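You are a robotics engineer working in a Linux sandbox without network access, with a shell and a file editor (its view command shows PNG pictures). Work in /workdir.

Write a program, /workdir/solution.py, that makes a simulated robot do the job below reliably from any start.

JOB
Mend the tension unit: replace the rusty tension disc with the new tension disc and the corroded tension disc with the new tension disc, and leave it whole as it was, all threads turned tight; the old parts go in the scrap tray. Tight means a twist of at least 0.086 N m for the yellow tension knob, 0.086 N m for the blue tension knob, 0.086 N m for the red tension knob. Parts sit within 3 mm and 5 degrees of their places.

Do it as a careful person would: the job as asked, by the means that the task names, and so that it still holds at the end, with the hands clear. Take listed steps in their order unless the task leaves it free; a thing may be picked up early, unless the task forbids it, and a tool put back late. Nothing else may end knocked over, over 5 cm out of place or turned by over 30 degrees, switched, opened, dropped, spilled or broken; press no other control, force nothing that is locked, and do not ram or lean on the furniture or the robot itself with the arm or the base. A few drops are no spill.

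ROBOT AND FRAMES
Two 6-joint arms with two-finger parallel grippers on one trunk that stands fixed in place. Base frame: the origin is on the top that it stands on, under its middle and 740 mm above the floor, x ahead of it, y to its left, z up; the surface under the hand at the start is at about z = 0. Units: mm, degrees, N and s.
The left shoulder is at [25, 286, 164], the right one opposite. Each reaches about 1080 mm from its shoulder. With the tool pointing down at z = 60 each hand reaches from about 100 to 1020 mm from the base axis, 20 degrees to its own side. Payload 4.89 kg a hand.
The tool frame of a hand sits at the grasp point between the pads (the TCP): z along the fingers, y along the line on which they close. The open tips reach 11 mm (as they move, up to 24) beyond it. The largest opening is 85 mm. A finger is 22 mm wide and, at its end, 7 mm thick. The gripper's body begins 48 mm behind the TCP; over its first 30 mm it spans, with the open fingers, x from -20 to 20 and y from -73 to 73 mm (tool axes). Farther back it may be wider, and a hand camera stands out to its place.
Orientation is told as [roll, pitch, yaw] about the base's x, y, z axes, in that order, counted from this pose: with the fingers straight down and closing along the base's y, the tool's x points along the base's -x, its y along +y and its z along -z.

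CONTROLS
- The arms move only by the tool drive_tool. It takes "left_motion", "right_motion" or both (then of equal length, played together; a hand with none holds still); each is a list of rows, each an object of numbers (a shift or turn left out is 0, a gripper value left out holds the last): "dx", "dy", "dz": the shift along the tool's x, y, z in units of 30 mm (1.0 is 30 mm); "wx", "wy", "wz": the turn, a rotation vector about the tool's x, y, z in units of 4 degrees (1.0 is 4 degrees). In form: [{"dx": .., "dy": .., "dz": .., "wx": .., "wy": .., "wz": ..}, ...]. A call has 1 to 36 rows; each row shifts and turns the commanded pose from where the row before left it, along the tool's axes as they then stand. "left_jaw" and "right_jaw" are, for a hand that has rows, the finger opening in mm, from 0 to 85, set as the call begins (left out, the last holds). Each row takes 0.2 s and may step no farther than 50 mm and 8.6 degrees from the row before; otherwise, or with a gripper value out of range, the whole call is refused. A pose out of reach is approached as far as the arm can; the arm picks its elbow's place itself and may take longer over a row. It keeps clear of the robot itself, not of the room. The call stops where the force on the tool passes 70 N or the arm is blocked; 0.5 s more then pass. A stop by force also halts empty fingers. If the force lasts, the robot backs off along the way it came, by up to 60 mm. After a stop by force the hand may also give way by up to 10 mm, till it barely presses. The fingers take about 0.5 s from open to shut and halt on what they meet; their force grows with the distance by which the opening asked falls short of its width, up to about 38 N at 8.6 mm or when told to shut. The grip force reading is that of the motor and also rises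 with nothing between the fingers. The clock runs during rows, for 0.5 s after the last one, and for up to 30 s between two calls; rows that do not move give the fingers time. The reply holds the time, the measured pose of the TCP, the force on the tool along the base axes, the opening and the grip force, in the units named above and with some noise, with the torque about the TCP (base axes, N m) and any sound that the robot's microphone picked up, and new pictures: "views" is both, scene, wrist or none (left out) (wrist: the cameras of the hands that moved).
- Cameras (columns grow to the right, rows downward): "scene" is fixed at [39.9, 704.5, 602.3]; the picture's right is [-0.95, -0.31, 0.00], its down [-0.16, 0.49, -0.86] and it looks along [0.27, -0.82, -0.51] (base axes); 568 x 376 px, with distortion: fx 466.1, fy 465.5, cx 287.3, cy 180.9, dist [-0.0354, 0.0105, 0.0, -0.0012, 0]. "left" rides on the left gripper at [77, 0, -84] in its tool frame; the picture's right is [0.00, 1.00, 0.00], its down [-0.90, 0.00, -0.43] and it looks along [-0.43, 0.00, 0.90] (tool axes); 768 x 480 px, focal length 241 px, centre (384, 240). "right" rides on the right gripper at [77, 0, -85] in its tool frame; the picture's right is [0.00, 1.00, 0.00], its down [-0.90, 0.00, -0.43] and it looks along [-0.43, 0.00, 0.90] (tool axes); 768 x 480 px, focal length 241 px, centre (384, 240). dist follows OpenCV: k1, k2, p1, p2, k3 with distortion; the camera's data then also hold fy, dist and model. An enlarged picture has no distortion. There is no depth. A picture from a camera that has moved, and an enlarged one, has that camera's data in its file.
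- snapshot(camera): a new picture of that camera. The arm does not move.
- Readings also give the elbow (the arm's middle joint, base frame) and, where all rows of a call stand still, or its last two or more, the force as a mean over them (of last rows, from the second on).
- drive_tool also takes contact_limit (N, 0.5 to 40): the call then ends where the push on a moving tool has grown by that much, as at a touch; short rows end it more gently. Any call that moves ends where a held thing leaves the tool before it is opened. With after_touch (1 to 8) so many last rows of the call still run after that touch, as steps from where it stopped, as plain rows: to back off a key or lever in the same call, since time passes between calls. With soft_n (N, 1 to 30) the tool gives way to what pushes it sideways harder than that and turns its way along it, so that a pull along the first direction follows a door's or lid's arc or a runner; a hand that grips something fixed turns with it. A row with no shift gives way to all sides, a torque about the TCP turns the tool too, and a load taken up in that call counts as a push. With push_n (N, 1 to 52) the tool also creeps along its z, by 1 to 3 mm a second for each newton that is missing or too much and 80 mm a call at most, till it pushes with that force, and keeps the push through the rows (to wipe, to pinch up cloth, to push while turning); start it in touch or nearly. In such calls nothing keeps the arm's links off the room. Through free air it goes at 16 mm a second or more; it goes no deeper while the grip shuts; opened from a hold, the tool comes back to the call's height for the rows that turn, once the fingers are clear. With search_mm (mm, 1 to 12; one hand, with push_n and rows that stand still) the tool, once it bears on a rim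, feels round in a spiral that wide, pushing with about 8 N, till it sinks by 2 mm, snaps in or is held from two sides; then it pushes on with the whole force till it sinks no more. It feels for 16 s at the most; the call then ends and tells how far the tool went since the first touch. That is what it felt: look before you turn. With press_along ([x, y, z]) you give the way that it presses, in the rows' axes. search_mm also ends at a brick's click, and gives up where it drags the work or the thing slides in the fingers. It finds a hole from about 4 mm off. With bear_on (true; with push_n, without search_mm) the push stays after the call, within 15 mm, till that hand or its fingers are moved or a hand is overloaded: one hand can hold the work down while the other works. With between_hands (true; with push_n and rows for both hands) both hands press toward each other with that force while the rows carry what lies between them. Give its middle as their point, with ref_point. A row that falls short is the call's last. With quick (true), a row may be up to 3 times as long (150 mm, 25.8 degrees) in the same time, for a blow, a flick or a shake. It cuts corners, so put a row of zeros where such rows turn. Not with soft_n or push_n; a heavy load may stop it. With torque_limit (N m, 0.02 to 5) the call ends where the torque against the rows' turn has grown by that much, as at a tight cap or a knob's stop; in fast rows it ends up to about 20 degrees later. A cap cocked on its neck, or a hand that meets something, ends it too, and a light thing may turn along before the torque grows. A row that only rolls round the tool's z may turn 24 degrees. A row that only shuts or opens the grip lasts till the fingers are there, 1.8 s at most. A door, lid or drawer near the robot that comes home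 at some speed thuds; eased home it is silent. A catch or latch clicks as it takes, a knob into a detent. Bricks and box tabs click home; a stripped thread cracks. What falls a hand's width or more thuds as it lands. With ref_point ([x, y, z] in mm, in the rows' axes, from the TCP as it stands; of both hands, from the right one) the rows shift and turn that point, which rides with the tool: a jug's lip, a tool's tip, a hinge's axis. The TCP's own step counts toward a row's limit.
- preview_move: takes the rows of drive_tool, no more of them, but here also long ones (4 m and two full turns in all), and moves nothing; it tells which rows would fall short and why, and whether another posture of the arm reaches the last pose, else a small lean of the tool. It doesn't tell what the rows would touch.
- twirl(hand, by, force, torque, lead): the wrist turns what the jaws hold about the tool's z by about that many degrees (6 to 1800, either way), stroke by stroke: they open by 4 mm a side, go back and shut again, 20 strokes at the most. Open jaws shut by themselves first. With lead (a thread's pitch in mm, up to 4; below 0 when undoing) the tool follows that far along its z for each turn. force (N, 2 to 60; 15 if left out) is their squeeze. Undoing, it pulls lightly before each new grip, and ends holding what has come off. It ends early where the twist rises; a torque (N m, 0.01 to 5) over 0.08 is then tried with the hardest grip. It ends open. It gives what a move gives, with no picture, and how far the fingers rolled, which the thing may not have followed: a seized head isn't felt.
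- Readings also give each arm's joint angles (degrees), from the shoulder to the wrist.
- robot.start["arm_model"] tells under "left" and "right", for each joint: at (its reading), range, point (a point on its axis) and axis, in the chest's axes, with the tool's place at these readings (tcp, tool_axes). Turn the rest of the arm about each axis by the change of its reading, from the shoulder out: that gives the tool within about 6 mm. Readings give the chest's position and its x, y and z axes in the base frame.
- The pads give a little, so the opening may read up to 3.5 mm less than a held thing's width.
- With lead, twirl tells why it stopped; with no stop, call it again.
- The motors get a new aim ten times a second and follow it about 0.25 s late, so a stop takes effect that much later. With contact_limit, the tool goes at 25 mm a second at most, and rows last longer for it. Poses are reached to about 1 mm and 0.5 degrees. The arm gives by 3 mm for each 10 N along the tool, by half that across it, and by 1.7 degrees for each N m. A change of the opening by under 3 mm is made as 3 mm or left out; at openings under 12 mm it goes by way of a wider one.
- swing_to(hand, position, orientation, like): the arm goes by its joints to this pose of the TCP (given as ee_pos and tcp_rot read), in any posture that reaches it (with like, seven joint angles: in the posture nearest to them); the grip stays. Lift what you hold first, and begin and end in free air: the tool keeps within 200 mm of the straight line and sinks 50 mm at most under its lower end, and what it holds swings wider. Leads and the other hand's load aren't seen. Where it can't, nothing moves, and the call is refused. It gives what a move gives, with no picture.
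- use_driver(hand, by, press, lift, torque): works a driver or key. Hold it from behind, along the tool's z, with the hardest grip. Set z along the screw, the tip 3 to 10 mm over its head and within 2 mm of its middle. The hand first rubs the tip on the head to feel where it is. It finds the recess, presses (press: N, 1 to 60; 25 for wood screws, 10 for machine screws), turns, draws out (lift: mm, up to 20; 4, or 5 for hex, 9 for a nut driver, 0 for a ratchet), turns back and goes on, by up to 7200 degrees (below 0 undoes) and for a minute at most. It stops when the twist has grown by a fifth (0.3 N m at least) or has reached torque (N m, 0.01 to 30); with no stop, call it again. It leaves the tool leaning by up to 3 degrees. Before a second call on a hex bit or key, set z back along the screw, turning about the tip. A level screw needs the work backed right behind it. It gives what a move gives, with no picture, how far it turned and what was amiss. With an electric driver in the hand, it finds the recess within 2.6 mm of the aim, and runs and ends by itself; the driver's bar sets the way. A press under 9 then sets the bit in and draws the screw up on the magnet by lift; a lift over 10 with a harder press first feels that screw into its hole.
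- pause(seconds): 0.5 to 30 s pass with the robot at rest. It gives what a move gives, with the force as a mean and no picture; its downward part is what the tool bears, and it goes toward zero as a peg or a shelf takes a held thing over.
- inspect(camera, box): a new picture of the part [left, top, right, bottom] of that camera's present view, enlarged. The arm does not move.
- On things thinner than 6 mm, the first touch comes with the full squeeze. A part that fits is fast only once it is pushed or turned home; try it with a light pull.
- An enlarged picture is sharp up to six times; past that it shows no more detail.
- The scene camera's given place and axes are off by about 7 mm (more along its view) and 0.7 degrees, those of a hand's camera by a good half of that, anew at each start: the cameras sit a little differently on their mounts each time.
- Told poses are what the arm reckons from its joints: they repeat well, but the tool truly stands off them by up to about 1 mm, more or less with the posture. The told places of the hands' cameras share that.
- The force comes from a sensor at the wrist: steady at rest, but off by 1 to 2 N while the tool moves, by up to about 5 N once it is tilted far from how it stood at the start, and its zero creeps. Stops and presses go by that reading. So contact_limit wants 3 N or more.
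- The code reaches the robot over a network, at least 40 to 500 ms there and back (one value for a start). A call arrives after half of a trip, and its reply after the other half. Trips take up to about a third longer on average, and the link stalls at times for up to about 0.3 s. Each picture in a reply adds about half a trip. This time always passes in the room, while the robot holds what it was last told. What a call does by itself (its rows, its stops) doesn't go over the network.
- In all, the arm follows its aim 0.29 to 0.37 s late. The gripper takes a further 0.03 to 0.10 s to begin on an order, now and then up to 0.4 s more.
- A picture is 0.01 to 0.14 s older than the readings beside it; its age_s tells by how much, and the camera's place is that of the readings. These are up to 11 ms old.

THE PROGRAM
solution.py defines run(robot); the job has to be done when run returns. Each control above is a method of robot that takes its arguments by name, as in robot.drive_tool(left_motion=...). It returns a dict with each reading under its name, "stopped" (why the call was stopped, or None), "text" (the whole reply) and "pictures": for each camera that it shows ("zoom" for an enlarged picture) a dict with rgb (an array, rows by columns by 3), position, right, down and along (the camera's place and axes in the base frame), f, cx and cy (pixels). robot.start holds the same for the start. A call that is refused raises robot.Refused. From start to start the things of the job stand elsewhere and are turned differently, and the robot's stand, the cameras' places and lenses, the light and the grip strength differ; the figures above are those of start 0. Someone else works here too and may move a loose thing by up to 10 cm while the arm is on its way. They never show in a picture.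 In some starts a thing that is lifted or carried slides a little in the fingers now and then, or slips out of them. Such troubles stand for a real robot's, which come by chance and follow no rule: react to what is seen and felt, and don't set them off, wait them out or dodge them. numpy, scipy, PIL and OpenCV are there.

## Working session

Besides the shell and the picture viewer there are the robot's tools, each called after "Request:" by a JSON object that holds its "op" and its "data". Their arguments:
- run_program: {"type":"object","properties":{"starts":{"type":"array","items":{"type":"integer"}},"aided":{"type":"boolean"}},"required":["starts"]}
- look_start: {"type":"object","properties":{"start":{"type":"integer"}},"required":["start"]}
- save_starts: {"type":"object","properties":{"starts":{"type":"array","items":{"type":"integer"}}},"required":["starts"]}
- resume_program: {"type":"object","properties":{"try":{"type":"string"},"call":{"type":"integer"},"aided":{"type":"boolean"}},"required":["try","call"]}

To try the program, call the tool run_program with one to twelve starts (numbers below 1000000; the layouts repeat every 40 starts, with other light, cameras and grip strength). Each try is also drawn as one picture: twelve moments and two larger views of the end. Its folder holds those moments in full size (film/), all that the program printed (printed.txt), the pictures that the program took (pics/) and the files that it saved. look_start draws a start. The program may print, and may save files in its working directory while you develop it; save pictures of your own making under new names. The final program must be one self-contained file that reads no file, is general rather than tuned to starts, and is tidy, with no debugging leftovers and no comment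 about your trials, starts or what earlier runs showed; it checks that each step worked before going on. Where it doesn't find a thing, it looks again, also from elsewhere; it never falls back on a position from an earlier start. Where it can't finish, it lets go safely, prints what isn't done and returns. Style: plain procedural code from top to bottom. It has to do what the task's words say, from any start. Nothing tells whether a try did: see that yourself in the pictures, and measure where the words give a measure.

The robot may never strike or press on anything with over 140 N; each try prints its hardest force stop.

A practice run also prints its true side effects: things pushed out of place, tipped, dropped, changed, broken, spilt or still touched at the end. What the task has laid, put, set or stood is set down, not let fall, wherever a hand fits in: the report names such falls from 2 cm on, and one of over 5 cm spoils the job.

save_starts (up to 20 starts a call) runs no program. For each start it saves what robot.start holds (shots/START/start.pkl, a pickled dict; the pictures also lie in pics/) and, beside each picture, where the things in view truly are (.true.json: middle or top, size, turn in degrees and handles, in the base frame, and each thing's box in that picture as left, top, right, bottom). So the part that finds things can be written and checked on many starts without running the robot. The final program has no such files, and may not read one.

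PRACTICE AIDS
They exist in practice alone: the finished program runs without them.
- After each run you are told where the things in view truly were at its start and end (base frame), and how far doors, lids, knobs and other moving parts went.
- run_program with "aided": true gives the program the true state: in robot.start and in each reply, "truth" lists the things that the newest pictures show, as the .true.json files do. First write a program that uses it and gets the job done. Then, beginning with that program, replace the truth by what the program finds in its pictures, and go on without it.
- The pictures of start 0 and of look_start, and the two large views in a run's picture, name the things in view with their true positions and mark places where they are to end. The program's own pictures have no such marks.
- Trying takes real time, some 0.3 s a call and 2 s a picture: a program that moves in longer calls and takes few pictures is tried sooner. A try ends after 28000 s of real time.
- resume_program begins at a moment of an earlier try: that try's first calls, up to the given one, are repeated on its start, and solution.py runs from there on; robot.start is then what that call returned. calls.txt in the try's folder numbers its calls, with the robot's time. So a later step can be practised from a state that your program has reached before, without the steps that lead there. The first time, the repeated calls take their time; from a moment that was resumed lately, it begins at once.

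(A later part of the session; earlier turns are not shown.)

```bash
cd /workdir; cat p2_move.py; cat p3_see.py
```

```text
# ---------------------------------------------------------------- moving

def turn(vector):
    return Rotation.from_rotvec(vector, degrees=True).as_matrix()


def turn_between(a, b):
    """Rotation vector from orientation a to b, in a's axes."""
    return Rotation.from_matrix(a.T @ b).as_rotvec(degrees=True)


def upright(yaw=0.0):
    """Fingers straight down, closing along the row of posts, plus a yaw."""
    return turn(UP * (S.yaw + yaw)) @ DOWN_POSE


def pose(hand="right"):
    axes = Rotation.from_euler("xyz", S.reading[hand + "_tcp_rot"], degrees=True).as_matrix()
    return np.array(S.reading[hand + "_ee_pos"], float), axes @ DOWN_POSE


def gap():
    return S.reading["right_finger_gap"]


def finger_reach(opening):
    """How far the fingertips stand beyond the TCP."""
    return np.interp(opening, [0, 18, 24, 30, 40, 60, 85], [23.8, 24, 23.9, 23.4, 22.4, 18.6, 10.6])


def row(shift=(0, 0, 0), spin=(0, 0, 0)):
    values = np.r_[np.divide(shift, 30), np.divide(spin, 4)]
    return dict(zip(("dx", "dy", "dz", "wx", "wy", "wz"), map(float, values)))


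def drive(rows, hand="right", **options):
    """Plays the rows; returns why they were stopped, or None."""
    for first in range(0, len(rows), 36):
        S.reading = S.robot.drive_tool(**{hand + "_motion": rows[first:first + 36]}, **options)
        if S.reading["stopped"]:
            S.aim[hand] = pose(hand)
            break
    if hand == "right" and S.held and gap() < S.held.grip - 2.5:
        raise Slipped
    return S.reading["stopped"]


def glide(place, axes=None, step=30.0, hand="right", **options):
    """A straight move; the wrist rolls whichever way its joint allows."""
    start, start_axes = S.aim[hand]
    place, axes = np.array(place, float), start_axes if axes is None else axes
    change = start_axes.T @ axes
    roll = np.degrees(np.arctan2(change[1, 0] - change[0, 1], change[0, 0] + change[1, 1]))
    lean = turn_between(np.eye(3), change @ turn(-roll * UP))
    if hand == "right" and abs(roll) > 10 and abs(S.reading["right_joint angles"][6] + roll) > 170:
        roll -= np.copysign(360, roll)
    count = int(max(1, np.ceil(np.linalg.norm(place - start) / step),
                    np.ceil((abs(roll) + np.linalg.norm(lean)) / 8)))
    way = [start_axes @ turn(lean * k / count) @ turn(roll * UP * k / count) for k in range(count + 1)]
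    rows = [row(a.T @ (place - start) / count, turn_between(a, b)) for a, b in zip(way, way[1:])]
    S.aim[hand] = place, axes
    return drive(rows, hand, **options)


def move(place, axes=None, step=30.0, hand="right", **options):
    """A move through free air, which has to arrive."""
    stopped = glide(place, axes, step, hand, **options)
    now, now_axes = pose(hand)
    if stopped or np.linalg.norm(now - place) > 8 or np.linalg.norm(turn_between(now_axes, S.aim[hand][1])) > 4:
        S.aim[hand] = now, now_axes
        raise Trouble(f"the {hand} hand did not reach {np.round(place)} ({stopped or 'out of reach'})")


def at_height(z, place=None):
    place = S.aim["right"][0] if place is None else place
    return np.array([place[0], place[1], z])


def feel_down(z, step=1.0, limit=4.0):
    """Lowers the hand toward height z; tells whether it met something."""
    return bool(glide(at_height(z), step=step, contact_limit=limit))


def settle(tolerance=0.3):
    """Nudges the arm till it reads what it was told: its joints stick a little."""
    place, axes = S.aim["right"]
    for attempt in range(8):
        now, now_axes = pose()
        miss, twist = place - now, turn_between(now_axes, axes)
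        if np.abs(miss).max() < tolerance + 0.03 * attempt and np.abs(twist).max() < 0.5:
            return
        if drive([row(0.6 * axes.T @ miss, 0.6 * twist * (np.abs(twist) > 0.3))], contact_limit=8):
            return


def set_jaws(opening):
    drive([row()] * 3, right_jaw=float(np.clip(opening, 0, 85)))


def let_go():
    width, S.held = gap(), None
    set_jaws(width + 10)


def rise():
    """Straight up, to where the fingers and what they hold clear the knobs."""
    if S.aim["right"][0][2] < S.high - 1:
        move(at_height(S.high), step=12)


def go_over(place, z, axes=None, opening=None):
    """Takes the empty hand over the unit and then down to height z at this place."""
    rise()
    jaws = {} if opening is None else {"right_jaw": float(min(opening, 85))}
    move(at_height(max(z, S.high), place), upright() if axes is None else axes, step=40, **jaws)
    if z < S.high:
        move(at_height(z, place), step=20)


def unit_frame(place):
    """Across and along the row of posts, from the middle of the unit."""
    return ((np.asarray(place) - S.middle) @ turn(UP * S.yaw))[..., :2]


def from_unit(across, along, z):
    return at_height(z, S.middle + turn(UP * S.yaw) @ [across, along, 0])


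def over_unit(place, margin=0.0):
    return np.all(np.abs(unit_frame(place)) < np.add([45, 112], margin), axis=-1)


def carry(goal):
    """Carries the held part to above the goal, low over the mat wherever the unit allows."""
    here = S.aim["right"][0]
    lane = [from_unit(LANE, unit_frame(p)[1], 0) for p in (here, goal) if unit_frame(p)[0] < LANE]
    stops = [here, *lane, goal] if np.linalg.norm((goal - here)[:2]) > 40 else [here, goal]
    for a, b in zip(stops, stops[1:]):
        z = S.high if over_unit(np.linspace(a, b, 30), 25).any() else S.low
        if abs(S.aim["right"][0][2] - z) > 1:
            move(at_height(z), step=12)
        move(at_height(z, b), upright(), step=18)


# ---------------------------------------------------------------- seeing

def corrected(picture, mount):
    """The picture with its camera's place and axes put right by the mount's error."""
    told = np.column_stack([picture["right"], picture["down"], picture["along"]])
    told = Rotation.from_matrix(told).as_matrix()
    return dict(picture, place=picture["position"] + told @ mount[:3], axes=told @ turn(mount[3:]))


def project(view, points):
    d = (np.asarray(points, float) - view["place"]) @ view["axes"]
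    return d[..., :2] / np.maximum(d[..., 2:], 1) * view["f"] + [view["cx"] - 0.5, view["cy"] - 0.5]


def on_plane(view, pixels, z):
    d = (np.asarray(pixels, float) - [view["cx"] - 0.5, view["cy"] - 0.5]) / view["f"]
    ray = np.concatenate([d, np.ones_like(d[..., :1])], -1) @ view["axes"].T
    return view["place"] + ray * (z - view["place"][2]) / ray[..., 2:]


def in_view(view, point, margin=0):
    pixel = project(view, point)
    return np.all((pixel > margin) & (pixel < np.subtract(view["rgb"].shape[1::-1], margin)), axis=-1)


def sample(image, pixels):
    pixels = pixels.astype(np.float32)
    return cv2.remap(image, pixels[..., 0], pixels[..., 1], cv2.INTER_LINEAR, borderMode=cv2.BORDER_REPLICATE)


def camera_from_tool(place, axes):
    """Where the camera is when the tool has this pose."""
    return dict(place=place + axes @ S.camera[0], axes=axes @ S.camera[1])


def developed(picture):
    """The picture without the light's colour cast, and with its camera's true place."""
    return corrected(dict(picture, rgb=np.uint8(np.minimum(picture["rgb"] * S.gain, 255))), S.mount)


def snapshot():
    return developed(S.robot.snapshot(camera="right")["pictures"]["right"])


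def close_up(point, half_width=64):
    """An enlarged picture around a point; half_width is in pixels of the whole picture."""
    wide = S.robot.start["pictures"]["right"]
    half = np.array([half_width, half_width * 0.625])
    middle = project(dict(wide, **camera_from_tool(*pose())), point)
    middle = np.clip(middle, half, wide["rgb"].shape[1::-1] - half)
    box = [int(x) for x in np.r_[middle - half, middle + half]]
    return developed(S.robot.inspect(camera="right", box=box)["pictures"]["zoom"])


def is_colour(rgb, name):
    low, high, saturation = COLOURS[name]
    hsv = cv2.cvtColor(rgb.astype(np.float32) / 255, cv2.COLOR_RGB2HSV)
    return ((hsv[..., 0] - low) % 360 < high - low) & (hsv[..., 1] > saturation) & (hsv[..., 2] > 0.08)


def blobs(view, mask, z, least=15):
    """Each patch of the mask laid on height z: its middle, long and short side, and direction."""
    found = []
    for outline in cv2.findContours(mask.astype(np.uint8), cv2.RETR_EXTERNAL, cv2.CHAIN_APPROX_NONE)[0]:
        if cv2.contourArea(outline) >= least:
            middle, sides, angle = cv2.minAreaRect(np.float32(on_plane(view, outline[:, 0], z)[:, :2]))
            found.append(SimpleNamespace(place=np.array([*middle, z]), long=max(sides), short=min(sides),
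                                         angle=angle if sides[0] > sides[1] else angle + 90))
    return found


def mat_region(view):
    """The green mat with all that stands on it."""
    green = ndimage.binary_opening(is_colour(view["rgb"], "green"), iterations=2)
    labels, count = ndimage.label(green)
    region = np.zeros(green.shape, np.uint8)
    if count:
        sizes = np.bincount(labels.ravel())[1:]
        pixels = np.argwhere(np.isin(labels, 1 + np.flatnonzero(sizes > 0.1 * sizes.max())))
        cv2.fillConvexPoly(region, cv2.convexHull(np.int32(pixels[:, ::-1])), 1)
    return region > 0


def circle(top, radius, depth=0.0, lean=(0, 0)):
    points = np.stack([radius * np.cos(ANGLES), radius * np.sin(ANGLES), np.full_like(ANGLES, -depth)], -1)
    return top + points @ turn([*lean, 0]).T


def colour_share(view, points, name):
    return is_colour(sample(view["rgb"], project(view, points)[None]), name).mean()


def plane_grid(middle, half, scale):
    steps = np.arange(-int(half * scale), int(half * scale) + 1) / scale
    return middle + np.stack([*np.meshgrid(steps, steps), np.zeros((len(steps),) * 2)], -1)


def match_rims(view, tones, top, rims, reach, scale=5):
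    """The level place within reach of top whose edges best run along the rims, and its score."""
    grid = plane_grid(top, reach + max(sum(rim) for rim in rims) + 2, scale)
    flat = cv2.GaussianBlur(sample(tones, project(view, grid)), (0, 0), 0.8)
    edge = ((cv2.Sobel(flat, -1, 1, 0) / 8 + 1j * cv2.Sobel(flat, -1, 0, 1) / 8) ** 2).sum(-1)
    strength = np.sqrt(np.abs(edge))
    edge /= strength * (strength + 0.012) + 1e-9
    size = len(grid) - 2 * int(reach * scale)
    pattern = np.zeros((size, size), complex)
    for radius, depth in rims:
        seen = on_plane(view, project(view, circle(top, radius, depth)), top[2]) - top
        cells = np.clip(np.round(seen * scale).astype(int) + size // 2, 0, size - 1)
        np.add.at(pattern, (cells[:, 1], cells[:, 0]), np.exp(2j * ANGLES) / len(ANGLES) / len(rims))
    score = sum(cv2.matchTemplate(np.float32(part(edge)), np.float32(part(pattern)), cv2.TM_CCORR)
                for part in (np.real, np.imag))
    i, j = np.unravel_index(score.argmax(), score.shape)
    return score[i, j], top + np.array([j - len(score) // 2, i - len(score) // 2, 0]) / scale


def coarseness(view, point):
    """How much coarser the picture is at this point than a tenth of a millimetre a pixel."""
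    return max(1.0, 10 * np.linalg.norm(point - view["place"]) / view["f"])


def rim_edges(view, tones, top, lean, rim, band):
    """The sharpest edge within a band around each point of a rim, and a weight for it."""
    offsets = np.linspace(-band, band, 25) * coarseness(view, top)
    pixels = project(view, np.stack([circle(top, rim[0] + x, rim[1], lean) for x in offsets], 1))
    slope = np.linalg.norm(np.gradient(sample(tones, pixels), band / 12, axis=1), axis=-1)
    slope = ndimage.gaussian_filter1d(slope, 1.0, axis=1, mode="nearest")
    i, k = np.arange(len(ANGLES)), slope[:, 1:-1].argmax(1) + 1
    before, peak, after = slope[i, k - 1], slope[i, k], slope[i, k + 1]
    clear = (peak > before) & (peak > after) & (peak > 0.05)
    shift = np.where(clear, (before - after) / (2 * (before - 2 * peak + after) - 1e-9), 0)
    edges = pixels[i, k] + (pixels[i, k + 1] - pixels[i, k - 1]) / 2 * shift[:, None]
    return edges, clear * np.minimum(peak / 0.2, 1)


def rim_misses(view, top, lean, rim, edges):
    axes = turn([*lean, 0])
    local = dict(view, place=axes.T @ (view["place"] - top), axes=axes.T @ view["axes"])
    return np.linalg.norm(on_plane(local, edges, -rim[1])[:, :2], axis=1) - rim[0]


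def locate(view, kind, near, reach, heights=(0,), free=False):
    """Fits a part's rims to the picture. With free, its height and lean are fitted as well.

    Gives its top, its axis and the share of the rims that was seen, or None.
    """
    rims = KINDS[kind].rims
    tones = cv2.GaussianBlur(np.sqrt(view["rgb"].astype(np.float32) / 255), (0, 0), 0.9)
    start = max((match_rims(view, tones, near + UP * dz, rims, reach) for dz in heights), key=lambda m: m[0])
    first = np.r_[start[1], 0, 0]
    stiffness = np.array([0, 0, 0.01, 0.005, 0.005] if free else [0, 0, 50, 50, 50])
    fit = first
    for band in (1.0, 0.7, 0.45, 0.35) if free else (0.6, 0.45, 0.35):
        found = [rim_edges(view, tones, fit[:3], fit[3:], rim, band) for rim in rims]
        weights = np.concatenate([weight for _, weight in found])

        def misses(x):
            return np.concatenate([rim_misses(view, x[:3], x[3:], rim, edges)
                                   for rim, (edges, _) in zip(rims, found)])

        fit = least_squares(lambda x: np.r_[misses(x) * weights, (x - first) * stiffness], fit,
                            loss="cauchy", f_scale=0.06 * coarseness(view, near)).x
    seen = np.mean((np.abs(misses(fit)) < 0.15 * coarseness(view, near)) & (weights > 0))
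    if start[0] < 0.45 or seen < 0.4:
        return None
    return SimpleNamespace(top=fit[:3], axis=turn([*fit[3:], 0]) @ UP, seen=seen, score=start[0])
```

```bash
cd /workdir; cat p4_find.py
```

```text
# ---------------------------------------------------------------- finding the job

def knobs_in(view, z):
    """Three round patches of the knobs' colours, evenly spaced in a row on the mat."""
    mat = mat_region(view)
    patches = [[b.place for b in blobs(view, is_colour(view["rgb"], name) & mat, z) if 17 < b.short and b.long < 48]
               for name in KNOBS]
    rows = [np.array([a, b, c]) for a in patches[0] for b in patches[1] for c in patches[2]]

    def misfit(trio):
        spacing = np.linalg.norm(np.diff(trio, axis=0), axis=1)
        return np.abs(spacing - POST_SPACING).max() + np.linalg.norm(trio.mean(0) - trio[1])

    best = min(rows, key=misfit, default=None)
    return best if best is not None and misfit(best) < 12 else None


def find_unit():
    """Looks over the table till the knobs are seen; takes the light's colour from the mat."""
    z = MAT_DEPTH + 9
    for x, y in ((300, 0), (300, -180), (300, 160), (400, 0), (400, -180), (400, 160)):
        move([x, y, 270], DOWN_POSE, step=45)
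        view = snapshot()
        green = view["rgb"][mat_region(view) & is_colour(view["rgb"], "green")]
        if len(green) > 5000:
            gain = S.gain * MAT_COLOUR / np.median(green, axis=0)
            S.gain = gain / gain.min()
            tops = knobs_in(snapshot(), z)
            if tops is not None:
                return tops
    raise Trouble("the tension unit was not found")


def note_unit(tops):
    S.tops = dict(zip(KNOBS, tops))
    S.middle = tops.mean(0)
    along = tops[0] - tops[2]
    S.yaw = np.degrees(np.arctan2(along[1], along[0])) % 180 - 90
    S.mat = S.middle[2] - MAT_DEPTH
    S.high, S.low = S.middle[2] + 40, S.mat + 58


def touch_knob(name):
    """Feels the height of a knob's top with the fingertips."""
    top = S.tops[name]
    go_over(top, top[2] + 36, opening=14)
    if not feel_down(top[2] + 12):
        raise Trouble(f"the {name} knob was not felt where it was seen")
    z = pose()[0][2] - finger_reach(gap())
    rise()
    return z


def sight_knobs(place, yaw, reach):
    """Looks at each knob from a place; gives the pictures with the pixel of the knob's top."""
    go_over(place, place[2], upright(yaw), opening=85)
    drive([row()])
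    sights = []
    for index, top in enumerate(S.tops.values()):
        view = close_up(top, 64 + reach)
        knob = in_view(view, top, 40) and locate(view, "knob", top, reach, heights=(-10, -5, 0, 5, 10), free=True)
        if knob:
            sights.append(SimpleNamespace(view=view, index=index, pixel=project(view, knob.top), pose=pose()))
    return sights


def fit_mount(sights, z):
    """The mounting error and knob places with which all sightings agree."""
    if len(sights) < 7 or len({sight.index for sight in sights}) < 3:
        raise Trouble("the knobs were not seen well enough to calibrate the camera")

    def misses(x):
        seen = [on_plane(corrected(s.view, x[:6]), s.pixel, z)[:2] - x[6:].reshape(3, 2)[s.index] for s in sights]
        return np.concatenate(seen + [x[:3] * 0.01, x[3:6] * 0.1])

    first = np.r_[S.mount, np.array(list(S.tops.values()))[:, :2].ravel()]
    x = least_squares(misses, first, loss="soft_l1", f_scale=0.2).x
    note_unit(np.column_stack([x[6:].reshape(3, 2), np.full(3, z)]))
    S.mount = x[:6]
    cameras = [(corrected(s.view, S.mount), *s.pose) for s in sights]
    S.camera = (np.mean([axes.T @ (view["place"] - place) for view, place, axes in cameras], axis=0),
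                Rotation.from_matrix([axes.T @ view["axes"] for view, _, axes in cameras]).mean().as_matrix())


def calibrate():
    """Finds the camera's mounting error and the knobs by looking at them from all round."""
    sights = sight_knobs(S.middle + UP * 150, 0, 22)
    for yaw in (0, -85, 90, 170):
        sights += sight_knobs(S.middle + UP * 75, yaw, 22)
    fit_mount(sights, S.middle[2])
    z = touch_knob(KNOBS[1])
    fit_mount(sights, z)
    for top in S.tops.values():
        sights += sight_knobs(top + UP * 22, 0, 6)
    fit_mount(sights, z)


def look_at_post(name, free=False):
    """Looks closely at a post with its knob on; gives the picture and the knob."""
    top = S.tops[name]
    for back, reach in ((0, 5), (20, 12), (-15, 12)):
        go_over(top - turn(UP * S.yaw) @ [back, 0, 0], top[2] + 32, opening=50)
        view = close_up(top - UP * 15)
        knob = locate(view, "knob", top, reach, heights=(0, 2, 4, 6, 8) if free else (0,), free=free)
        if knob:
            return view, knob
    raise Trouble(f"the {name} knob was not found on its post")


def disc_state(view, top):
    """'rusty', 'corroded' or None, by the colour of the edge that faces the camera."""
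    edge = circle(top, 14.8, 1.6)
    toward = (view["place"] - top)[:2]
    edge = edge[(edge - top)[:, :2] @ toward > 0.6 * 14.6 * np.linalg.norm(toward)]
    shares = {name: colour_share(view, edge, name) for name in OLD_DISCS}
    worst = max(shares, key=shares.get)
    return worst if shares[worst] > 0.5 else None


def old_discs_on(name):
    """The old discs on a post, each with its level in the stack."""
    view, knob = look_at_post(name)
    S.tops[name] = knob.top
    states = {level: disc_state(view, knob.top - UP * depth)
              for level, (kind, depth) in enumerate(STACK) if kind == "disc"}
    return {state: (name, level) for level, state in states.items() if state}


def overviews():
    """Pictures of the whole board, from one place after another."""
    for across, along in ((50, 0), (70, -140), (130, 0), (70, 120)):
        go_over(from_unit(across, along, 0), S.mat + 240, opening=85)
        yield snapshot()


def find_new_disc():
    """A bright disc that waits on the board, on a peg or beside it."""
    known = [part.top for part in S.loose]
    for view in overviews():
        hsv = cv2.cvtColor(view["rgb"], cv2.COLOR_RGB2HSV)
        steel = (hsv[..., 1] < 70) & ~is_colour(view["rgb"], "green") & mat_region(view)
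        patches = [b.place for b in blobs(view, steel, S.mat + PEG_HEIGHT + 4)
                   if 20 < b.short and b.long < 40 and not over_unit(b.place, 20)
                   and all(np.linalg.norm((b.place - top)[:2]) > 22 for top in known)]
        for place in sorted(patches, key=lambda p: np.linalg.norm(p - S.middle)):
            close = close_up(place)
            disc = locate(close, "disc", place, 8, heights=(0, -PEG_HEIGHT))
            if disc:
                return disc.top
    raise Trouble("no new tension disc was found")


def tray_in(view):
    """The scrap tray, if the whole of it shows."""
    red = ndimage.binary_opening(is_colour(view["rgb"], "red"), iterations=2)
    for blob in blobs(view, red, S.mat + TRAY_RIM, 500):
        if abs(blob.long - TRAY_SIZE[0]) < 22 and abs(blob.short - TRAY_SIZE[1]) < 22:
            return blob
    return None


def free_spots(count):
    """Bare places on the mat beyond the unit, where parts can stand."""
    for view in overviews():
        grid = plane_grid(from_unit(115, 0, S.mat), 250, 0.5)
        green = is_colour(sample(view["rgb"], project(view, grid)), "green") & in_view(view, grid)
        room = ndimage.distance_transform_edt(ndimage.binary_closing(green, iterations=2)) * 2
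        places, spots = grid[(room > 36) & (unit_frame(grid)[..., 0] > 108)], []
        while len(places) and len(spots) < count:
            spots.append(places[np.linalg.norm(unit_frame(places) - [112, 0], axis=1).argmin()])
            places = places[np.linalg.norm(places - spots[-1], axis=1) > 58]
        if len(spots) == count:
            return spots
    raise Trouble("there is no room on the mat for the parts")
```

```bash
cd /workdir; cat p5_job.py; echo ------; cat x4.py; echo ------; cat dbg.py
```

```text
# ---------------------------------------------------------------- handling parts

def new_part(name, kind, top, post=None):
    return SimpleNamespace(name=name, kind=kind, top=top, post=post, grip=0.0, offset=None, axis=None)


def grip_height(part):
    """The TCP's height for gripping a part where it stands."""
    shape = KINDS[part.kind]
    return max(part.top[2] - shape.tips, S.mat + 0.8) + finger_reach(shape.width)


def note_grip(part):
    part.grip, S.held = gap(), part
    place, axes = pose()
    part.offset, part.axis = axes.T @ (part.top - place), axes.T @ UP
    if part in S.loose:
        S.loose.remove(part)


def look_in_hand(part):
    """Measures how the held part sits between the fingers."""
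    place, axes = S.aim["right"][0], upright()
    view = dict(close_up(pose()[0] + pose()[1] @ part.offset), **camera_from_tool(place, axes))
    seen = locate(view, part.kind, place + axes @ part.offset, 10, heights=np.arange(-9, 4.6, 1.5), free=True)
    if seen:
        part.offset, part.axis = axes.T @ (seen.top - place), axes.T @ seen.axis
    return seen


def tool_for(part, top):
    """The tool pose that holds the part level with its top at this place."""
    lean = np.cross(upright() @ part.axis, UP)
    degrees = np.degrees(np.arcsin(min(1, np.linalg.norm(lean))))
    axes = turn(lean / np.linalg.norm(lean) * degrees) @ upright() if degrees > 1.5 else upright()
    return top - axes @ part.offset, axes


def held_top(part):
    place, axes = pose()
    return place + axes @ part.offset


def find_again(part):
    raise Trouble(f"the {part.name} was not found again")


def pick(part):
    """Looks at a part, grips it and checks the grip."""
    shape = KINDS[part.kind]
    for _ in range(5):
        z = grip_height(part)
        go_over(part.top, z + shape.tips + 14, opening=shape.width + 11)
        if not part.post:
            seen = locate(close_up(part.top), part.kind, part.top, 10)
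            if not seen:
                find_again(part)
                continue
            part.top = seen.top
            move(at_height(S.aim["right"][0][2], part.top))
        settle(0.5)
        if feel_down(z, step=3, limit=8) and pose()[0][2] > z + 1.5:
            continue
        settle(0.4)
        set_jaws(shape.width - 9)
        if abs(gap() - shape.width) < 2:
            note_grip(part)
            return
        set_jaws(shape.width + 11)
    raise Trouble(f"the {part.name} could not be gripped")


def set_down(part, spot):
    """Lowers the held part onto a level spot and lets go; False if something is in the way."""
    shape = KINDS[part.kind]
    look_in_hand(part)
    place, axes = tool_for(part, spot + UP * shape.height)
    move(at_height(S.aim["right"][0][2], place), axes)
    if feel_down(place[2] + 6, step=4, limit=6) or (feel_down(place[2] - 6) and pose()[0][2] > place[2] + 3.5):
        move(at_height(S.low), step=12)
        return False
    part.top, part.post = at_height(spot[2] + shape.height, held_top(part)), None
    let_go()
    S.loose.append(part)
    move(at_height(S.aim["right"][0][2] + shape.tips + 14), step=10)
    seen = locate(close_up(part.top), part.kind, part.top, 10)
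    if not seen:
        raise Slipped
    part.top = seen.top
    return True


def park(part, spot):
    for _ in range(3):
        carry(spot)
        if set_down(part, spot):
            return
        spot = spot + turn(UP * S.yaw) @ [0, 30, 0]
    raise Trouble(f"the {part.name} could not be set down")


def scrap(part):
    """Lays the held disc on a bare part of the tray's floor."""
    for _ in range(4):
        carry(S.tray.place + turn(UP * S.yaw) @ [20, 0, 0])
        view = snapshot()
        tray = tray_in(view)
        if not tray:
            move(at_height(S.mat + 200), step=15)
            tray = tray_in(snapshot())
            S.tray = tray or S.tray
            continue
        S.tray = tray
        floor, away = at_height(S.mat + TRAY_FLOOR, tray.place), turn(UP * tray.angle) @ [1, 0, 0]
        spots = [floor + away * np.sign(away @ floor) * distance for distance in (34, -4)]
        spot = next((p for p in spots if colour_share(view, circle(p, 10), "red") > 0.8), spots[1])
        carry(spot)
        if set_down(part, spot):
            return
    raise Trouble(f"the {part.name} could not be laid in the scrap tray")


def thread_on(part, post, seat):
    """Lowers the held part over a post till its top rests at height seat, and lets go."""
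    shape, tip = KINDS[part.kind], S.tops[post] - UP * POST_DEPTH
    carry(tip)
    for _ in range(4):
        look_in_hand(part)
        move(*tool_for(part, tip + UP * (shape.height + 5)), step=10)
        settle(0.25)
        home = S.aim["right"][0][2] - (tip[2] + shape.height + 5 - seat)
        if not feel_down(max(home - 3, S.aim["right"][0][2] - 10)):
            if not (feel_down(min(home + 3, S.aim["right"][0][2]), step=2.5) or feel_down(home - 3)):
                rise()
                continue
        if held_top(part)[2] > seat + 2:
            drive([row()] * 3, push_n=4, search_mm=4, press_along=(pose()[1].T @ -UP).tolist())
            S.aim["right"] = pose()
        if abs(held_top(part)[2] - seat) < 2:
            part.top, part.post = at_height(seat, tip), post
            let_go()
            return
        rise()
    raise Trouble(f"the {part.name} would not go onto the {post} post")


def transfer(part, deliver, *where):
    """Takes a part and delivers it; one that slips on the way is found and taken again."""
    for _ in range(5):
        try:
            if S.held is not part:
                pick(part)
            deliver(part, *where)
            return
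        except Slipped:
            print(f"The {part.name} slipped; looking for it.")
            part.top, S.held = held_top(part), None
            find_again(part)
    raise Trouble(f"the {part.name} kept slipping")


# ---------------------------------------------------------------- knobs

def wrist_angle():
    return S.reading["right_joint angles"][6]


def roll(degrees, rate=24.0, first=(), **options):
    """Plays the first rows, then rolls the hand; clockwise seen from above is positive."""
    count = max(1, int(np.ceil(abs(degrees) / rate)))
    place, axes = S.aim["right"]
    S.aim["right"] = place, axes @ turn(UP * degrees)
    return drive([*first] + [row(spin=UP * degrees / count)] * count, **options)


def grip_knob(post, z, wrist):
    """Winds the open hand to this wrist angle and grips a knob whose top is at height z."""
    shape = KINDS["knob"]
    roll(wrist - wrist_angle(), first=[row()] * 2, right_jaw=shape.width + 11)
    axes = S.aim["right"][1]
    level = turn(UP * np.degrees(np.arctan2(-axes[0, 1], axes[1, 1]))) @ DOWN_POSE
    if glide(at_height(z - shape.tips + finger_reach(shape.width), S.tops[post]), level, step=4, contact_limit=8):
        raise Trouble(f"the fingers met something at the {post} knob")
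    settle(0.45)
    set_jaws(0)
    if abs(gap() - shape.width) > 2:
        raise Trouble(f"the {post} knob could not be gripped")


def stroke(degrees, rate=24.0, **options):
    """Turns the gripped knob, leaning on it by the thread's lead; gives the angle and whether it was stopped."""
    place, axes = S.aim["right"]
    lead, before = degrees / 360 * PITCH, wrist_angle()
    S.aim["right"] = place + axes @ UP * lead, axes
    stopped = roll(degrees, rate, first=[row(UP * lead)], **options)
    return wrist_angle() - before, bool(stopped)


def unscrew(knob):
    """Turns a knob off its thread and keeps hold of it."""
    shape, z = KINDS["knob"], knob.top[2]
    go_over(knob.top, S.high, opening=shape.width + 11)
    for _ in range(14):
        grip_knob(knob.post, z, WRIST_RANGE)
        turned, _ = stroke(-2 * WRIST_RANGE)
        z = min(z - turned / 360 * PITCH, knob.top[2] + THREAD_LENGTH)
        if not glide(S.aim["right"][0] + UP * 4, step=1, contact_limit=5):
            knob.top = pose()[0] - UP * (finger_reach(shape.width) - shape.tips)
            note_grip(knob)
            return
    raise Trouble(f"the {knob.name} did not come off")


def screw_down(post):
    """Runs a knob that rests on its post down the thread, and checks that it is seated."""
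    seat = S.tops[post][2]
    z = seat + THREAD_LENGTH
    for _ in range(20):
        grip_knob(post, z, -WRIST_RANGE)
        turned, stopped = stroke(2 * WRIST_RANGE, 24 if z > seat + 2 else 10, torque_limit=0.08)
        z = max(z - turned / 360 * PITCH, seat)
        if stopped:
            let_go()
            z = touch_knob(post)
            if z < seat + 0.8:
                return
            go_over(S.tops[post], S.high, opening=KINDS["knob"].width + 11)
    raise Trouble(f"the {post} knob did not screw down")


def tighten(post):
    """Turns a seated knob slowly on till, from a fresh grip, it holds the wanted twist without yielding."""
    go_over(S.tops[post], S.high, opening=KINDS["knob"].width + 11)
    for _ in range(8):
        grip_knob(post, S.tops[post][2], min(wrist_angle(), 60))
        turned, stopped = stroke(68, 2, torque_limit=TIGHTEN_TO)
        if stopped and turned < 6:
            let_go()
            rise()
            print(f"The {post} knob holds a twist of {TIGHTEN_TO} N m.")
            return
    raise Trouble(f"the {post} knob did not get tight")


# ---------------------------------------------------------------- the job

def replace_disc(state, post, level):
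    S.tops[post] = at_height(touch_knob(post), S.tops[post])
    spots = free_spots(level)
    S.tops[post] = look_at_post(post)[1].top
    names = [f"{post} knob", f"{post} post's spring", f"{post} post's upper disc"][:level] + [f"{state} disc"]
    *above, old = [new_part(name, kind, S.tops[post] - UP * depth, post) for name, (kind, depth) in zip(names, STACK)]
    seats = [part.top[2] for part in above]
    seats[0] += THREAD_LENGTH
    old_seat = old.top[2]

    unscrew(above[0])
    for part, spot in zip(above, spots):
        transfer(part, park, spot)
    S.tray = next(filter(None, map(tray_in, overviews())), None)
    if not S.tray:
        raise Trouble("the scrap tray was not found")
    transfer(old, scrap)
    print(f"The {old.name} lies in the scrap tray.")

    transfer(new_part("new disc", "disc", find_new_disc()), thread_on, post, old_seat)
    for part, seat in zip(above[::-1], seats[::-1]):
        transfer(part, thread_on, post, seat)
    screw_down(post)
    tighten(post)
    if state in old_discs_on(post):
        raise Trouble(f"the {post} post still shows a {state} disc")


def mend(to_do):
    move([220, 170, 680], hand="left", step=45)
    note_unit(find_unit())
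    calibrate()
    old = {}
    for post in KNOBS:
        old.update(old_discs_on(post))
    for state in OLD_DISCS:
        if state not in old:
            raise Trouble(f"no {state} disc was found on the unit")
        replace_disc(state, *old[state])
        to_do.remove(f"replacing the {state} disc")
    for post in KNOBS:
        if post not in [name for name, _ in old.values()]:
            tighten(post)
    to_do.clear()


def withdraw():
    """Sets down whatever is still held and takes the hand clear."""
    S.aim["right"] = pose()
    if S.held:
        feel_down(S.mat + 15, step=2)
        let_go()
    elif gap() < 35:
        set_jaws(gap() + 10)
    glide(at_height(max(250, S.aim["right"][0][2])), step=15)


def run(robot):
    S.robot, S.reading = robot, robot.start
    S.aim = {hand: pose(hand) for hand in ("left", "right")}
    S.held, S.loose, S.mount, S.gain = None, [], np.zeros(6), np.ones(3)
    view, (place, axes) = corrected(robot.start["pictures"]["right"], S.mount), pose()
    S.camera = axes.T @ (view["place"] - place), axes.T @ view["axes"]
    to_do = [f"replacing the {state} disc" for state in OLD_DISCS] + ["checking that all knobs are tight"]
    try:
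        mend(to_do)
        print("The tension unit is mended.")
    except (Trouble, Slipped, robot.Refused) as trouble:
        print(f"Stopped: {trouble}. Not done: {', '.join(to_do)}.")
    withdraw()
------

def known_truth():
    return [t for v in S.robot.views.values() for t in (v['truth'] or []) if 'centre' in t]
def mend(to_do):
    rng=np.random.default_rng(int(abs(S.reading['right_ee_pos'][0])*1000))
    move([220, 170, 680], hand="left", step=45)
    _p('left',S.reading['left_joint angles'])
    note_unit(find_unit())
    calibrate()
    old={}
    for post in KNOBS: old.update(old_discs_on(post))
    cases=[]
    prev=[v['n'] for v in overviews()]
    for post,state in (('yellow','rusty'),('red','corroded')):
        S.tops[post] = look_at_post(post)[1].top
        parts=[new_part(n,k,S.tops[post]-UP*d,post) for n,(k,d) in zip([post+' tension knob','tension spring','tension disc',state+' tension disc'],STACK)]
        unscrew(parts[0])
        for part in parts:
            if S.held is not part: pick(part)
            rise()
            al=unit_frame(S.tops[post])[1]
            across=rng.choice([rng.uniform(8,50),rng.uniform(45,110)],p=[.65,.35])
            along=al+(rng.uniform(-45,45) if across>60 else rng.uniform(-25,25))
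            pitch=rng.choice([0,50]) if part.kind!='disc' and across>60 else 0
            goal=from_unit(across,along,S.high)
            move(goal,turn([0,-pitch,0])@upright(),step=18)
            S.held=None
            glide(goal+[18,0,0],step=9,right_jaw=60.0)
            _p('DROP',part.name,round(across),round(along),pitch)
            before=known_truth()
            now=[v['n'] for v in overviews()]
            new=[t for n in now for t in S.robot.views[n]['truth'] if t['name']==part.name and all(t['name']!=b['name'] or np.abs(np.subtract(t['centre'],b['centre'])).max()>2.5 for b in before)]
            _p('   ->',new[:1])
            hov=[]
            if new:
                c=np.array(new[0]['centre'])
                try:
                    go_over(c+[3,-2,0],S.high,opening=85)
                    for w in (120,0,-120):
                        roll(w-wrist_angle()); hov.append(close_up(c+[3,-2,0])['n'])
                except Trouble as e: _p(e)
            cases.append(dict(name=part.name,kind=part.kind,drop=goal,before=prev,after=now,truth=new[:1],hover=hov,pitch=pitch,S={k:getattr(S,k) for k in('middle','yaw','mat','tops','high','low')}))
            _pk.dump(cases,open('cases.pkl','wb'))
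            prev=now
------


# ---- development shim
import functools as _ft, time as _time, pickle as _pk
_log=open('log.txt','w')
def _p(*a):
    print(*a,file=_log,flush=True)
def _f(x):
    if isinstance(x,np.ndarray): return str(np.round(x,2).tolist()) if x.size<10 else 'arr'
    if isinstance(x,SimpleNamespace): return '{'+', '.join(k+'='+_f(v) for k,v in vars(x).items() if k in('name','top','axis','seen','score','offset','place','long','short','angle','pose'))+'}'
    if isinstance(x,dict): return 'view#%s'%x.get('n') if 'rgb' in x else str({k:_f(v) for k,v in x.items()})
    if isinstance(x,(list,tuple)): return '['+', '.join(_f(v) for v in x[:6])+']'
    if isinstance(x,(float,np.floating)): return '%.3f'%x
    return str(x)
_depth=[0]
def _wrap(name,enter):
    fn=globals()[name]
    @_ft.wraps(fn)
    def w(*a,**k):
        if enter: _p('  '*_depth[0]+'> %s(%s) t=%s'%(name,', '.join(_f(x) for x in a),S.reading['clock']))
        _depth[0]+=1
        try: r=fn(*a,**k)
        except Exception as e:
            _depth[0]-=1; _p('  '*_depth[0]+'! %s %r'%(name,e)); raise
        _depth[0]-=1
        if r is not None or not enter: _p('  '*_depth[0]+'%s(%s) = %s'%(name,'' if enter else ', '.join(_f(x) for x in a),_f(r)))
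        return r
    globals()[name]=w
for _n in ('find_unit','calibrate','touch_knob','old_discs_on','find_new_disc','free_spots','pick','set_down','park','scrap','thread_on','unscrew','tighten','screw_down','find_again','withdraw','replace_disc','stand_up','take_lying','look_in_hand'):
    if _n in globals(): _wrap(_n,True)
for _n in ('locate','tray_in','disc_state','stroke','note_unit','lying_pose'):
    if _n in globals(): _wrap(_n,False)
class _Spy:
    def __init__(s,r): s.r=r; s.start=r.start; s.Refused=r.Refused; s.n=0; s.views={}; s.states={}
    def __getattr__(s,name):
        fn=getattr(s.r,name)
        def w(**k):
            s.states[s.n]=_pk.dumps({a:b for a,b in vars(S).items() if a not in('robot','reading')})
            r=fn(**k); s.n+=1
            for c,p in (r.get('pictures') or {}).items():
                p['n']=s.n
                cv2.imwrite('v%04d.jpg'%s.n,p['rgb'][...,::-1],[1,97])
                s.views[s.n]=dict({a:b for a,b in p.items() if a!='rgb'},mount=S.mount,gain=S.gain,camera=S.camera,pose=pose(),gap=gap(),truth=r.get('truth'))
            if name in('drive_tool','twirl') and 'right_motion' in k and (r['stopped'] or 'right_jaw' in k and not any(any(x.values()) for x in k['right_motion']) or max(map(abs,r['right_ft_force']))>8):
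                _p('  '*_depth[0]+'. #%d t=%s'%(s.n,r['clock']),r['right_ee_pos'],r['right_tcp_rot'],'F',r['right_ft_force'],'gap',r['right_finger_gap'],(r['stopped'] or '')[:90].replace('the force on the tool changed by as much as was asked','CONTACT').split('CONTACT')[0][-70:])
            x=[l for l in r.get('text','').split('\n') if any(t in l.lower() for t in('sound','thud','crack','click','heard'))]
            if x: _p('  '*_depth[0]+'SOUND #%d'%s.n,x)
            return r
        return w
_run=run
def run(robot):
    spy=_Spy(robot); t=_time.time()
    if 'right' not in (robot.start.get('pictures') or {}):
        spy.start=dict(robot.start,pictures=robot.snapshot(camera='right')['pictures'])
    try: _run(spy)
    finally:
        _pk.dump(spy.views,open('views.pkl','wb')); _pk.dump(spy.states,open('states.pkl','wb')); _p('mount',S.mount.round(2),'real',round(_time.time()-t))
```

```bash
cd /workdir; for s in 1 2 6 10 11 20; do echo "=== $s"; grep -E "DROP|->|old_discs_on\(\) =|^! |disc_state" runs/019_start$s/log.txt | grep -v disc_state | cut -c1-260; done
```

```text
=== 1
old_discs_on() = {'rusty': '[yellow, 3]'}
old_discs_on() = {}
old_discs_on() = {'corroded': '[red, 3]'}
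DROP yellow tension knob 106 78 0
   -> [{'name': 'yellow tension knob', 'centre': [426.0, 38.0, 17.0], 'size': [25.0, 25.0, 16.0], 'yaw': 150.0, 'tilt': 0, 'foot_top_z': [9.0, 25.0]}]
DROP tension spring 26 46 0
   -> [{'name': 'tension spring', 'centre': [347.0, 32.0, 48.0], 'size': [18.0, 18.0, 18.0], 'yaw': -91.0, 'tilt': 0, 'foot_top_z': [39.0, 57.0]}]
DROP tension disc 61 85 0
   -> [{'name': 'tension disc', 'centre': [382.0, 45.0, 11.0], 'size': [30.0, 30.0, 4.0], 'yaw': -90.0, 'tilt': 0, 'foot_top_z': [9.0, 13.0]}]
DROP rusty tension disc 11 80 0
   -> [{'name': 'rusty tension disc', 'centre': [338.0, 94.0, 11.0], 'size': [30.0, 30.0, 4.0], 'yaw': -46.0, 'tilt': 0, 'foot_top_z': [9.0, 13.0]}]
DROP red tension knob 11 -87 0
   -> [{'name': 'red tension knob', 'centre': [355.0, -191.0, 17.0], 'size': [25.0, 25.0, 16.0], 'yaw': 116.0, 'tilt': 0, 'foot_top_z': [9.0, 25.0]}]
DROP tension spring 15 -70 0
   -> [{'name': 'tension spring', 'centre': [391.0, -66.0, 17.0], 'size': [18.0, 18.0, 18.0], 'yaw': 152.0, 'tilt': 96, 'foot_top_z': [5.0, 29.0]}]
DROP tension disc 11 -80 0
   -> [{'name': 'tension disc', 'centre': [340.0, -131.0, 41.0], 'size': [30.0, 30.0, 4.0], 'yaw': -103.0, 'tilt': 0, 'foot_top_z': [39.0, 43.0]}]
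DROP corroded tension disc 43 -81 0
   -> [{'name': 'corroded tension disc', 'centre': [423.0, -128.0, 11.0], 'size': [30.0, 30.0, 4.0], 'yaw': -111.0, 'tilt': 180, 'foot_top_z': [9.0, 13.0]}]
=== 2
old_discs_on() = {'rusty': '[yellow, 3]'}
old_discs_on() = {}
old_discs_on() = {'corroded': '[red, 3]'}
DROP yellow tension knob 9 80 0
   -> [{'name': 'yellow tension knob', 'centre': [345.0, 201.0, 17.0], 'size': [25.0, 25.0, 16.0], 'yaw': -111.0, 'tilt': 0, 'foot_top_z': [9.0, 25.0]}]
DROP tension spring 47 55 0
   -> [{'name': 'tension spring', 'centre': [400.0, 112.0, 17.0], 'size': [18.0, 18.0, 18.0], 'yaw': -87.0, 'tilt': 96, 'foot_top_z': [6.0, 28.0]}]
DROP tension disc 57 61 0
   -> [{'name': 'tension disc', 'centre': [378.0, 121.0, 11.0], 'size': [30.0, 30.0, 4.0], 'yaw': -90.0, 'tilt': 0, 'foot_top_z': [9.0, 13.0]}]
! withdraw Slipped()
=== 6
old_discs_on() = {'rusty': '[yellow, 3]'}
old_discs_on() = {}
old_discs_on() = {'corroded': '[red, 3]'}
DROP yellow tension knob 14 41 0
   -> [{'name': 'yellow tension knob', 'centre': [234.0, 51.0, 47.0], 'size': [25.0, 25.0, 16.0], 'yaw': 127.0, 'tilt': 0, 'foot_top_z': [39.0, 55.0]}]
DROP tension spring 34 58 0
   -> [{'name': 'tension spring', 'centre': [328.0, 68.0, 17.0], 'size': [18.0, 18.0, 18.0], 'yaw': -91.0, 'tilt': 96, 'foot_top_z': [7.0, 27.0]}]
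DROP tension disc 14 82 0
   -> [{'name': 'tension disc', 'centre': [242.0, 95.0, 41.0], 'size': [30.0, 30.0, 4.0], 'yaw': -155.0, 'tilt': 0, 'foot_top_z': [39.0, 43.0]}]
! withdraw Slipped()
=== 10
old_discs_on() = {'rusty': '[yellow, 3]'}
old_discs_on() = {}
old_discs_on() = {'corroded': '[red, 3]'}
DROP yellow tension knob 82 84 50
   -> [{'name': 'yellow tension knob', 'centre': [332.0, 146.0, 17.0], 'size': [25.0, 25.0, 16.0], 'yaw': 121.0, 'tilt': 0, 'foot_top_z': [9.0, 25.0]}]
DROP tension spring 92 90 0
   -> [{'name': 'tension spring', 'centre': [284.0, 155.0, 18.0], 'size': [18.0, 18.0, 18.0], 'yaw': -112.0, 'tilt': 180, 'foot_top_z': [9.0, 27.0]}]
! withdraw Slipped()
=== 11
old_discs_on() = {'rusty': '[yellow, 3]'}
old_discs_on() = {}
old_discs_on() = {'corroded': '[red, 3]'}
DROP yellow tension knob 39 55 0
   -> [{'name': 'yellow tension knob', 'centre': [346.0, 68.0, 17.0], 'size': [25.0, 25.0, 16.0], 'yaw': 132.0, 'tilt': 0, 'foot_top_z': [9.0, 25.0]}]
DROP tension spring 36 46 0
   -> [{'name': 'tension spring', 'centre': [287.0, 55.0, 18.0], 'size': [18.0, 18.0, 18.0], 'yaw': -90.0, 'tilt': 180, 'foot_top_z': [9.0, 27.0]}]
DROP tension disc 34 41 0
   -> [{'name': 'tension disc', 'centre': [314.0, 30.0, 11.0], 'size': [30.0, 30.0, 4.0], 'yaw': -85.0, 'tilt': 0, 'foot_top_z': [9.0, 13.0]}]
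DROP rusty tension disc 31 87 0
   -> [{'name': 'rusty tension disc', 'centre': [251.0, 97.0, 41.0], 'size': [30.0, 30.0, 4.0], 'yaw': -90.0, 'tilt': 0, 'foot_top_z': [39.0, 43.0]}]
DROP red tension knob 24 -76 0
   -> [{'name': 'red tension knob', 'centre': [244.0, -66.0, 47.0], 'size': [25.0, 25.0, 16.0], 'yaw': 143.0, 'tilt': 0, 'foot_top_z': [39.0, 55.0]}]
DROP tension spring 12 -55 0
   -> [{'name': 'tension spring', 'centre': [345.0, 15.0, 18.0], 'size': [18.0, 18.0, 18.0], 'yaw': -48.0, 'tilt': 0, 'foot_top_z': [9.0, 27.0]}]
DROP tension disc 66 -55 0
   -> [{'name': 'tension disc', 'centre': [286.0, -46.0, 11.0], 'size': [30.0, 30.0, 4.0], 'yaw': -90.0, 'tilt': 0, 'foot_top_z': [9.0, 13.0]}]
! withdraw Slipped()
=== 20
old_discs_on() = {'rusty': '[yellow, 3]'}
old_discs_on() = {}
old_discs_on() = {'corroded': '[red, 3]'}
DROP yellow tension knob 13 85 0
   -> [{'name': 'yellow tension knob', 'centre': [320.0, 43.0, 17.0], 'size': [25.0, 25.0, 16.0], 'yaw': -143.0, 'tilt': 0, 'foot_top_z': [9.0, 25.0]}]
DROP tension spring 41 67 0
   -> [{'name': 'tension spring', 'centre': [368.0, -24.0, 18.0], 'size': [18.0, 18.0, 18.0], 'yaw': -90.0, 'tilt': 0, 'foot_top_z': [9.0, 27.0]}]
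DROP tension disc 46 64 0
   -> [{'name': 'tension disc', 'centre': [379.0, -51.0, 11.0], 'size': [30.0, 30.0, 4.0], 'yaw': 44.0, 'tilt': 0, 'foot_top_z': [9.0, 13.0]}]
DROP rusty tension disc 64 88 0
   -> [{'name': 'rusty tension disc', 'centre': [334.0, -2.0, 11.0], 'size': [30.0, 30.0, 4.0], 'yaw': -90.0, 'tilt': 0, 'foot_top_z': [9.0, 13.0]}]
DROP red tension knob 19 -87 0
   -> [{'name': 'red tension knob', 'centre': [290.0, -177.0, 47.0], 'size': [25.0, 25.0, 16.0], 'yaw': 158.0, 'tilt': 0, 'foot_top_z': [39.0, 55.0]}]
DROP tension spring 38 -84 0
   -> [{'name': 'tension spring', 'centre': [373.0, -161.0, 18.0], 'size': [18.0, 18.0, 18.0], 'yaw': -90.0, 'tilt': 0, 'foot_top_z': [9.0, 27.0]}]
DROP tension disc 49 -73 0
   -> [{'name': 'tension disc', 'centre': [365.0, -151.0, 11.0], 'size': [30.0, 30.0, 4.0], 'yaw': -7.0, 'tilt': 180, 'foot_top_z': [9.0, 13.0]}]
! withdraw Slipped()
```

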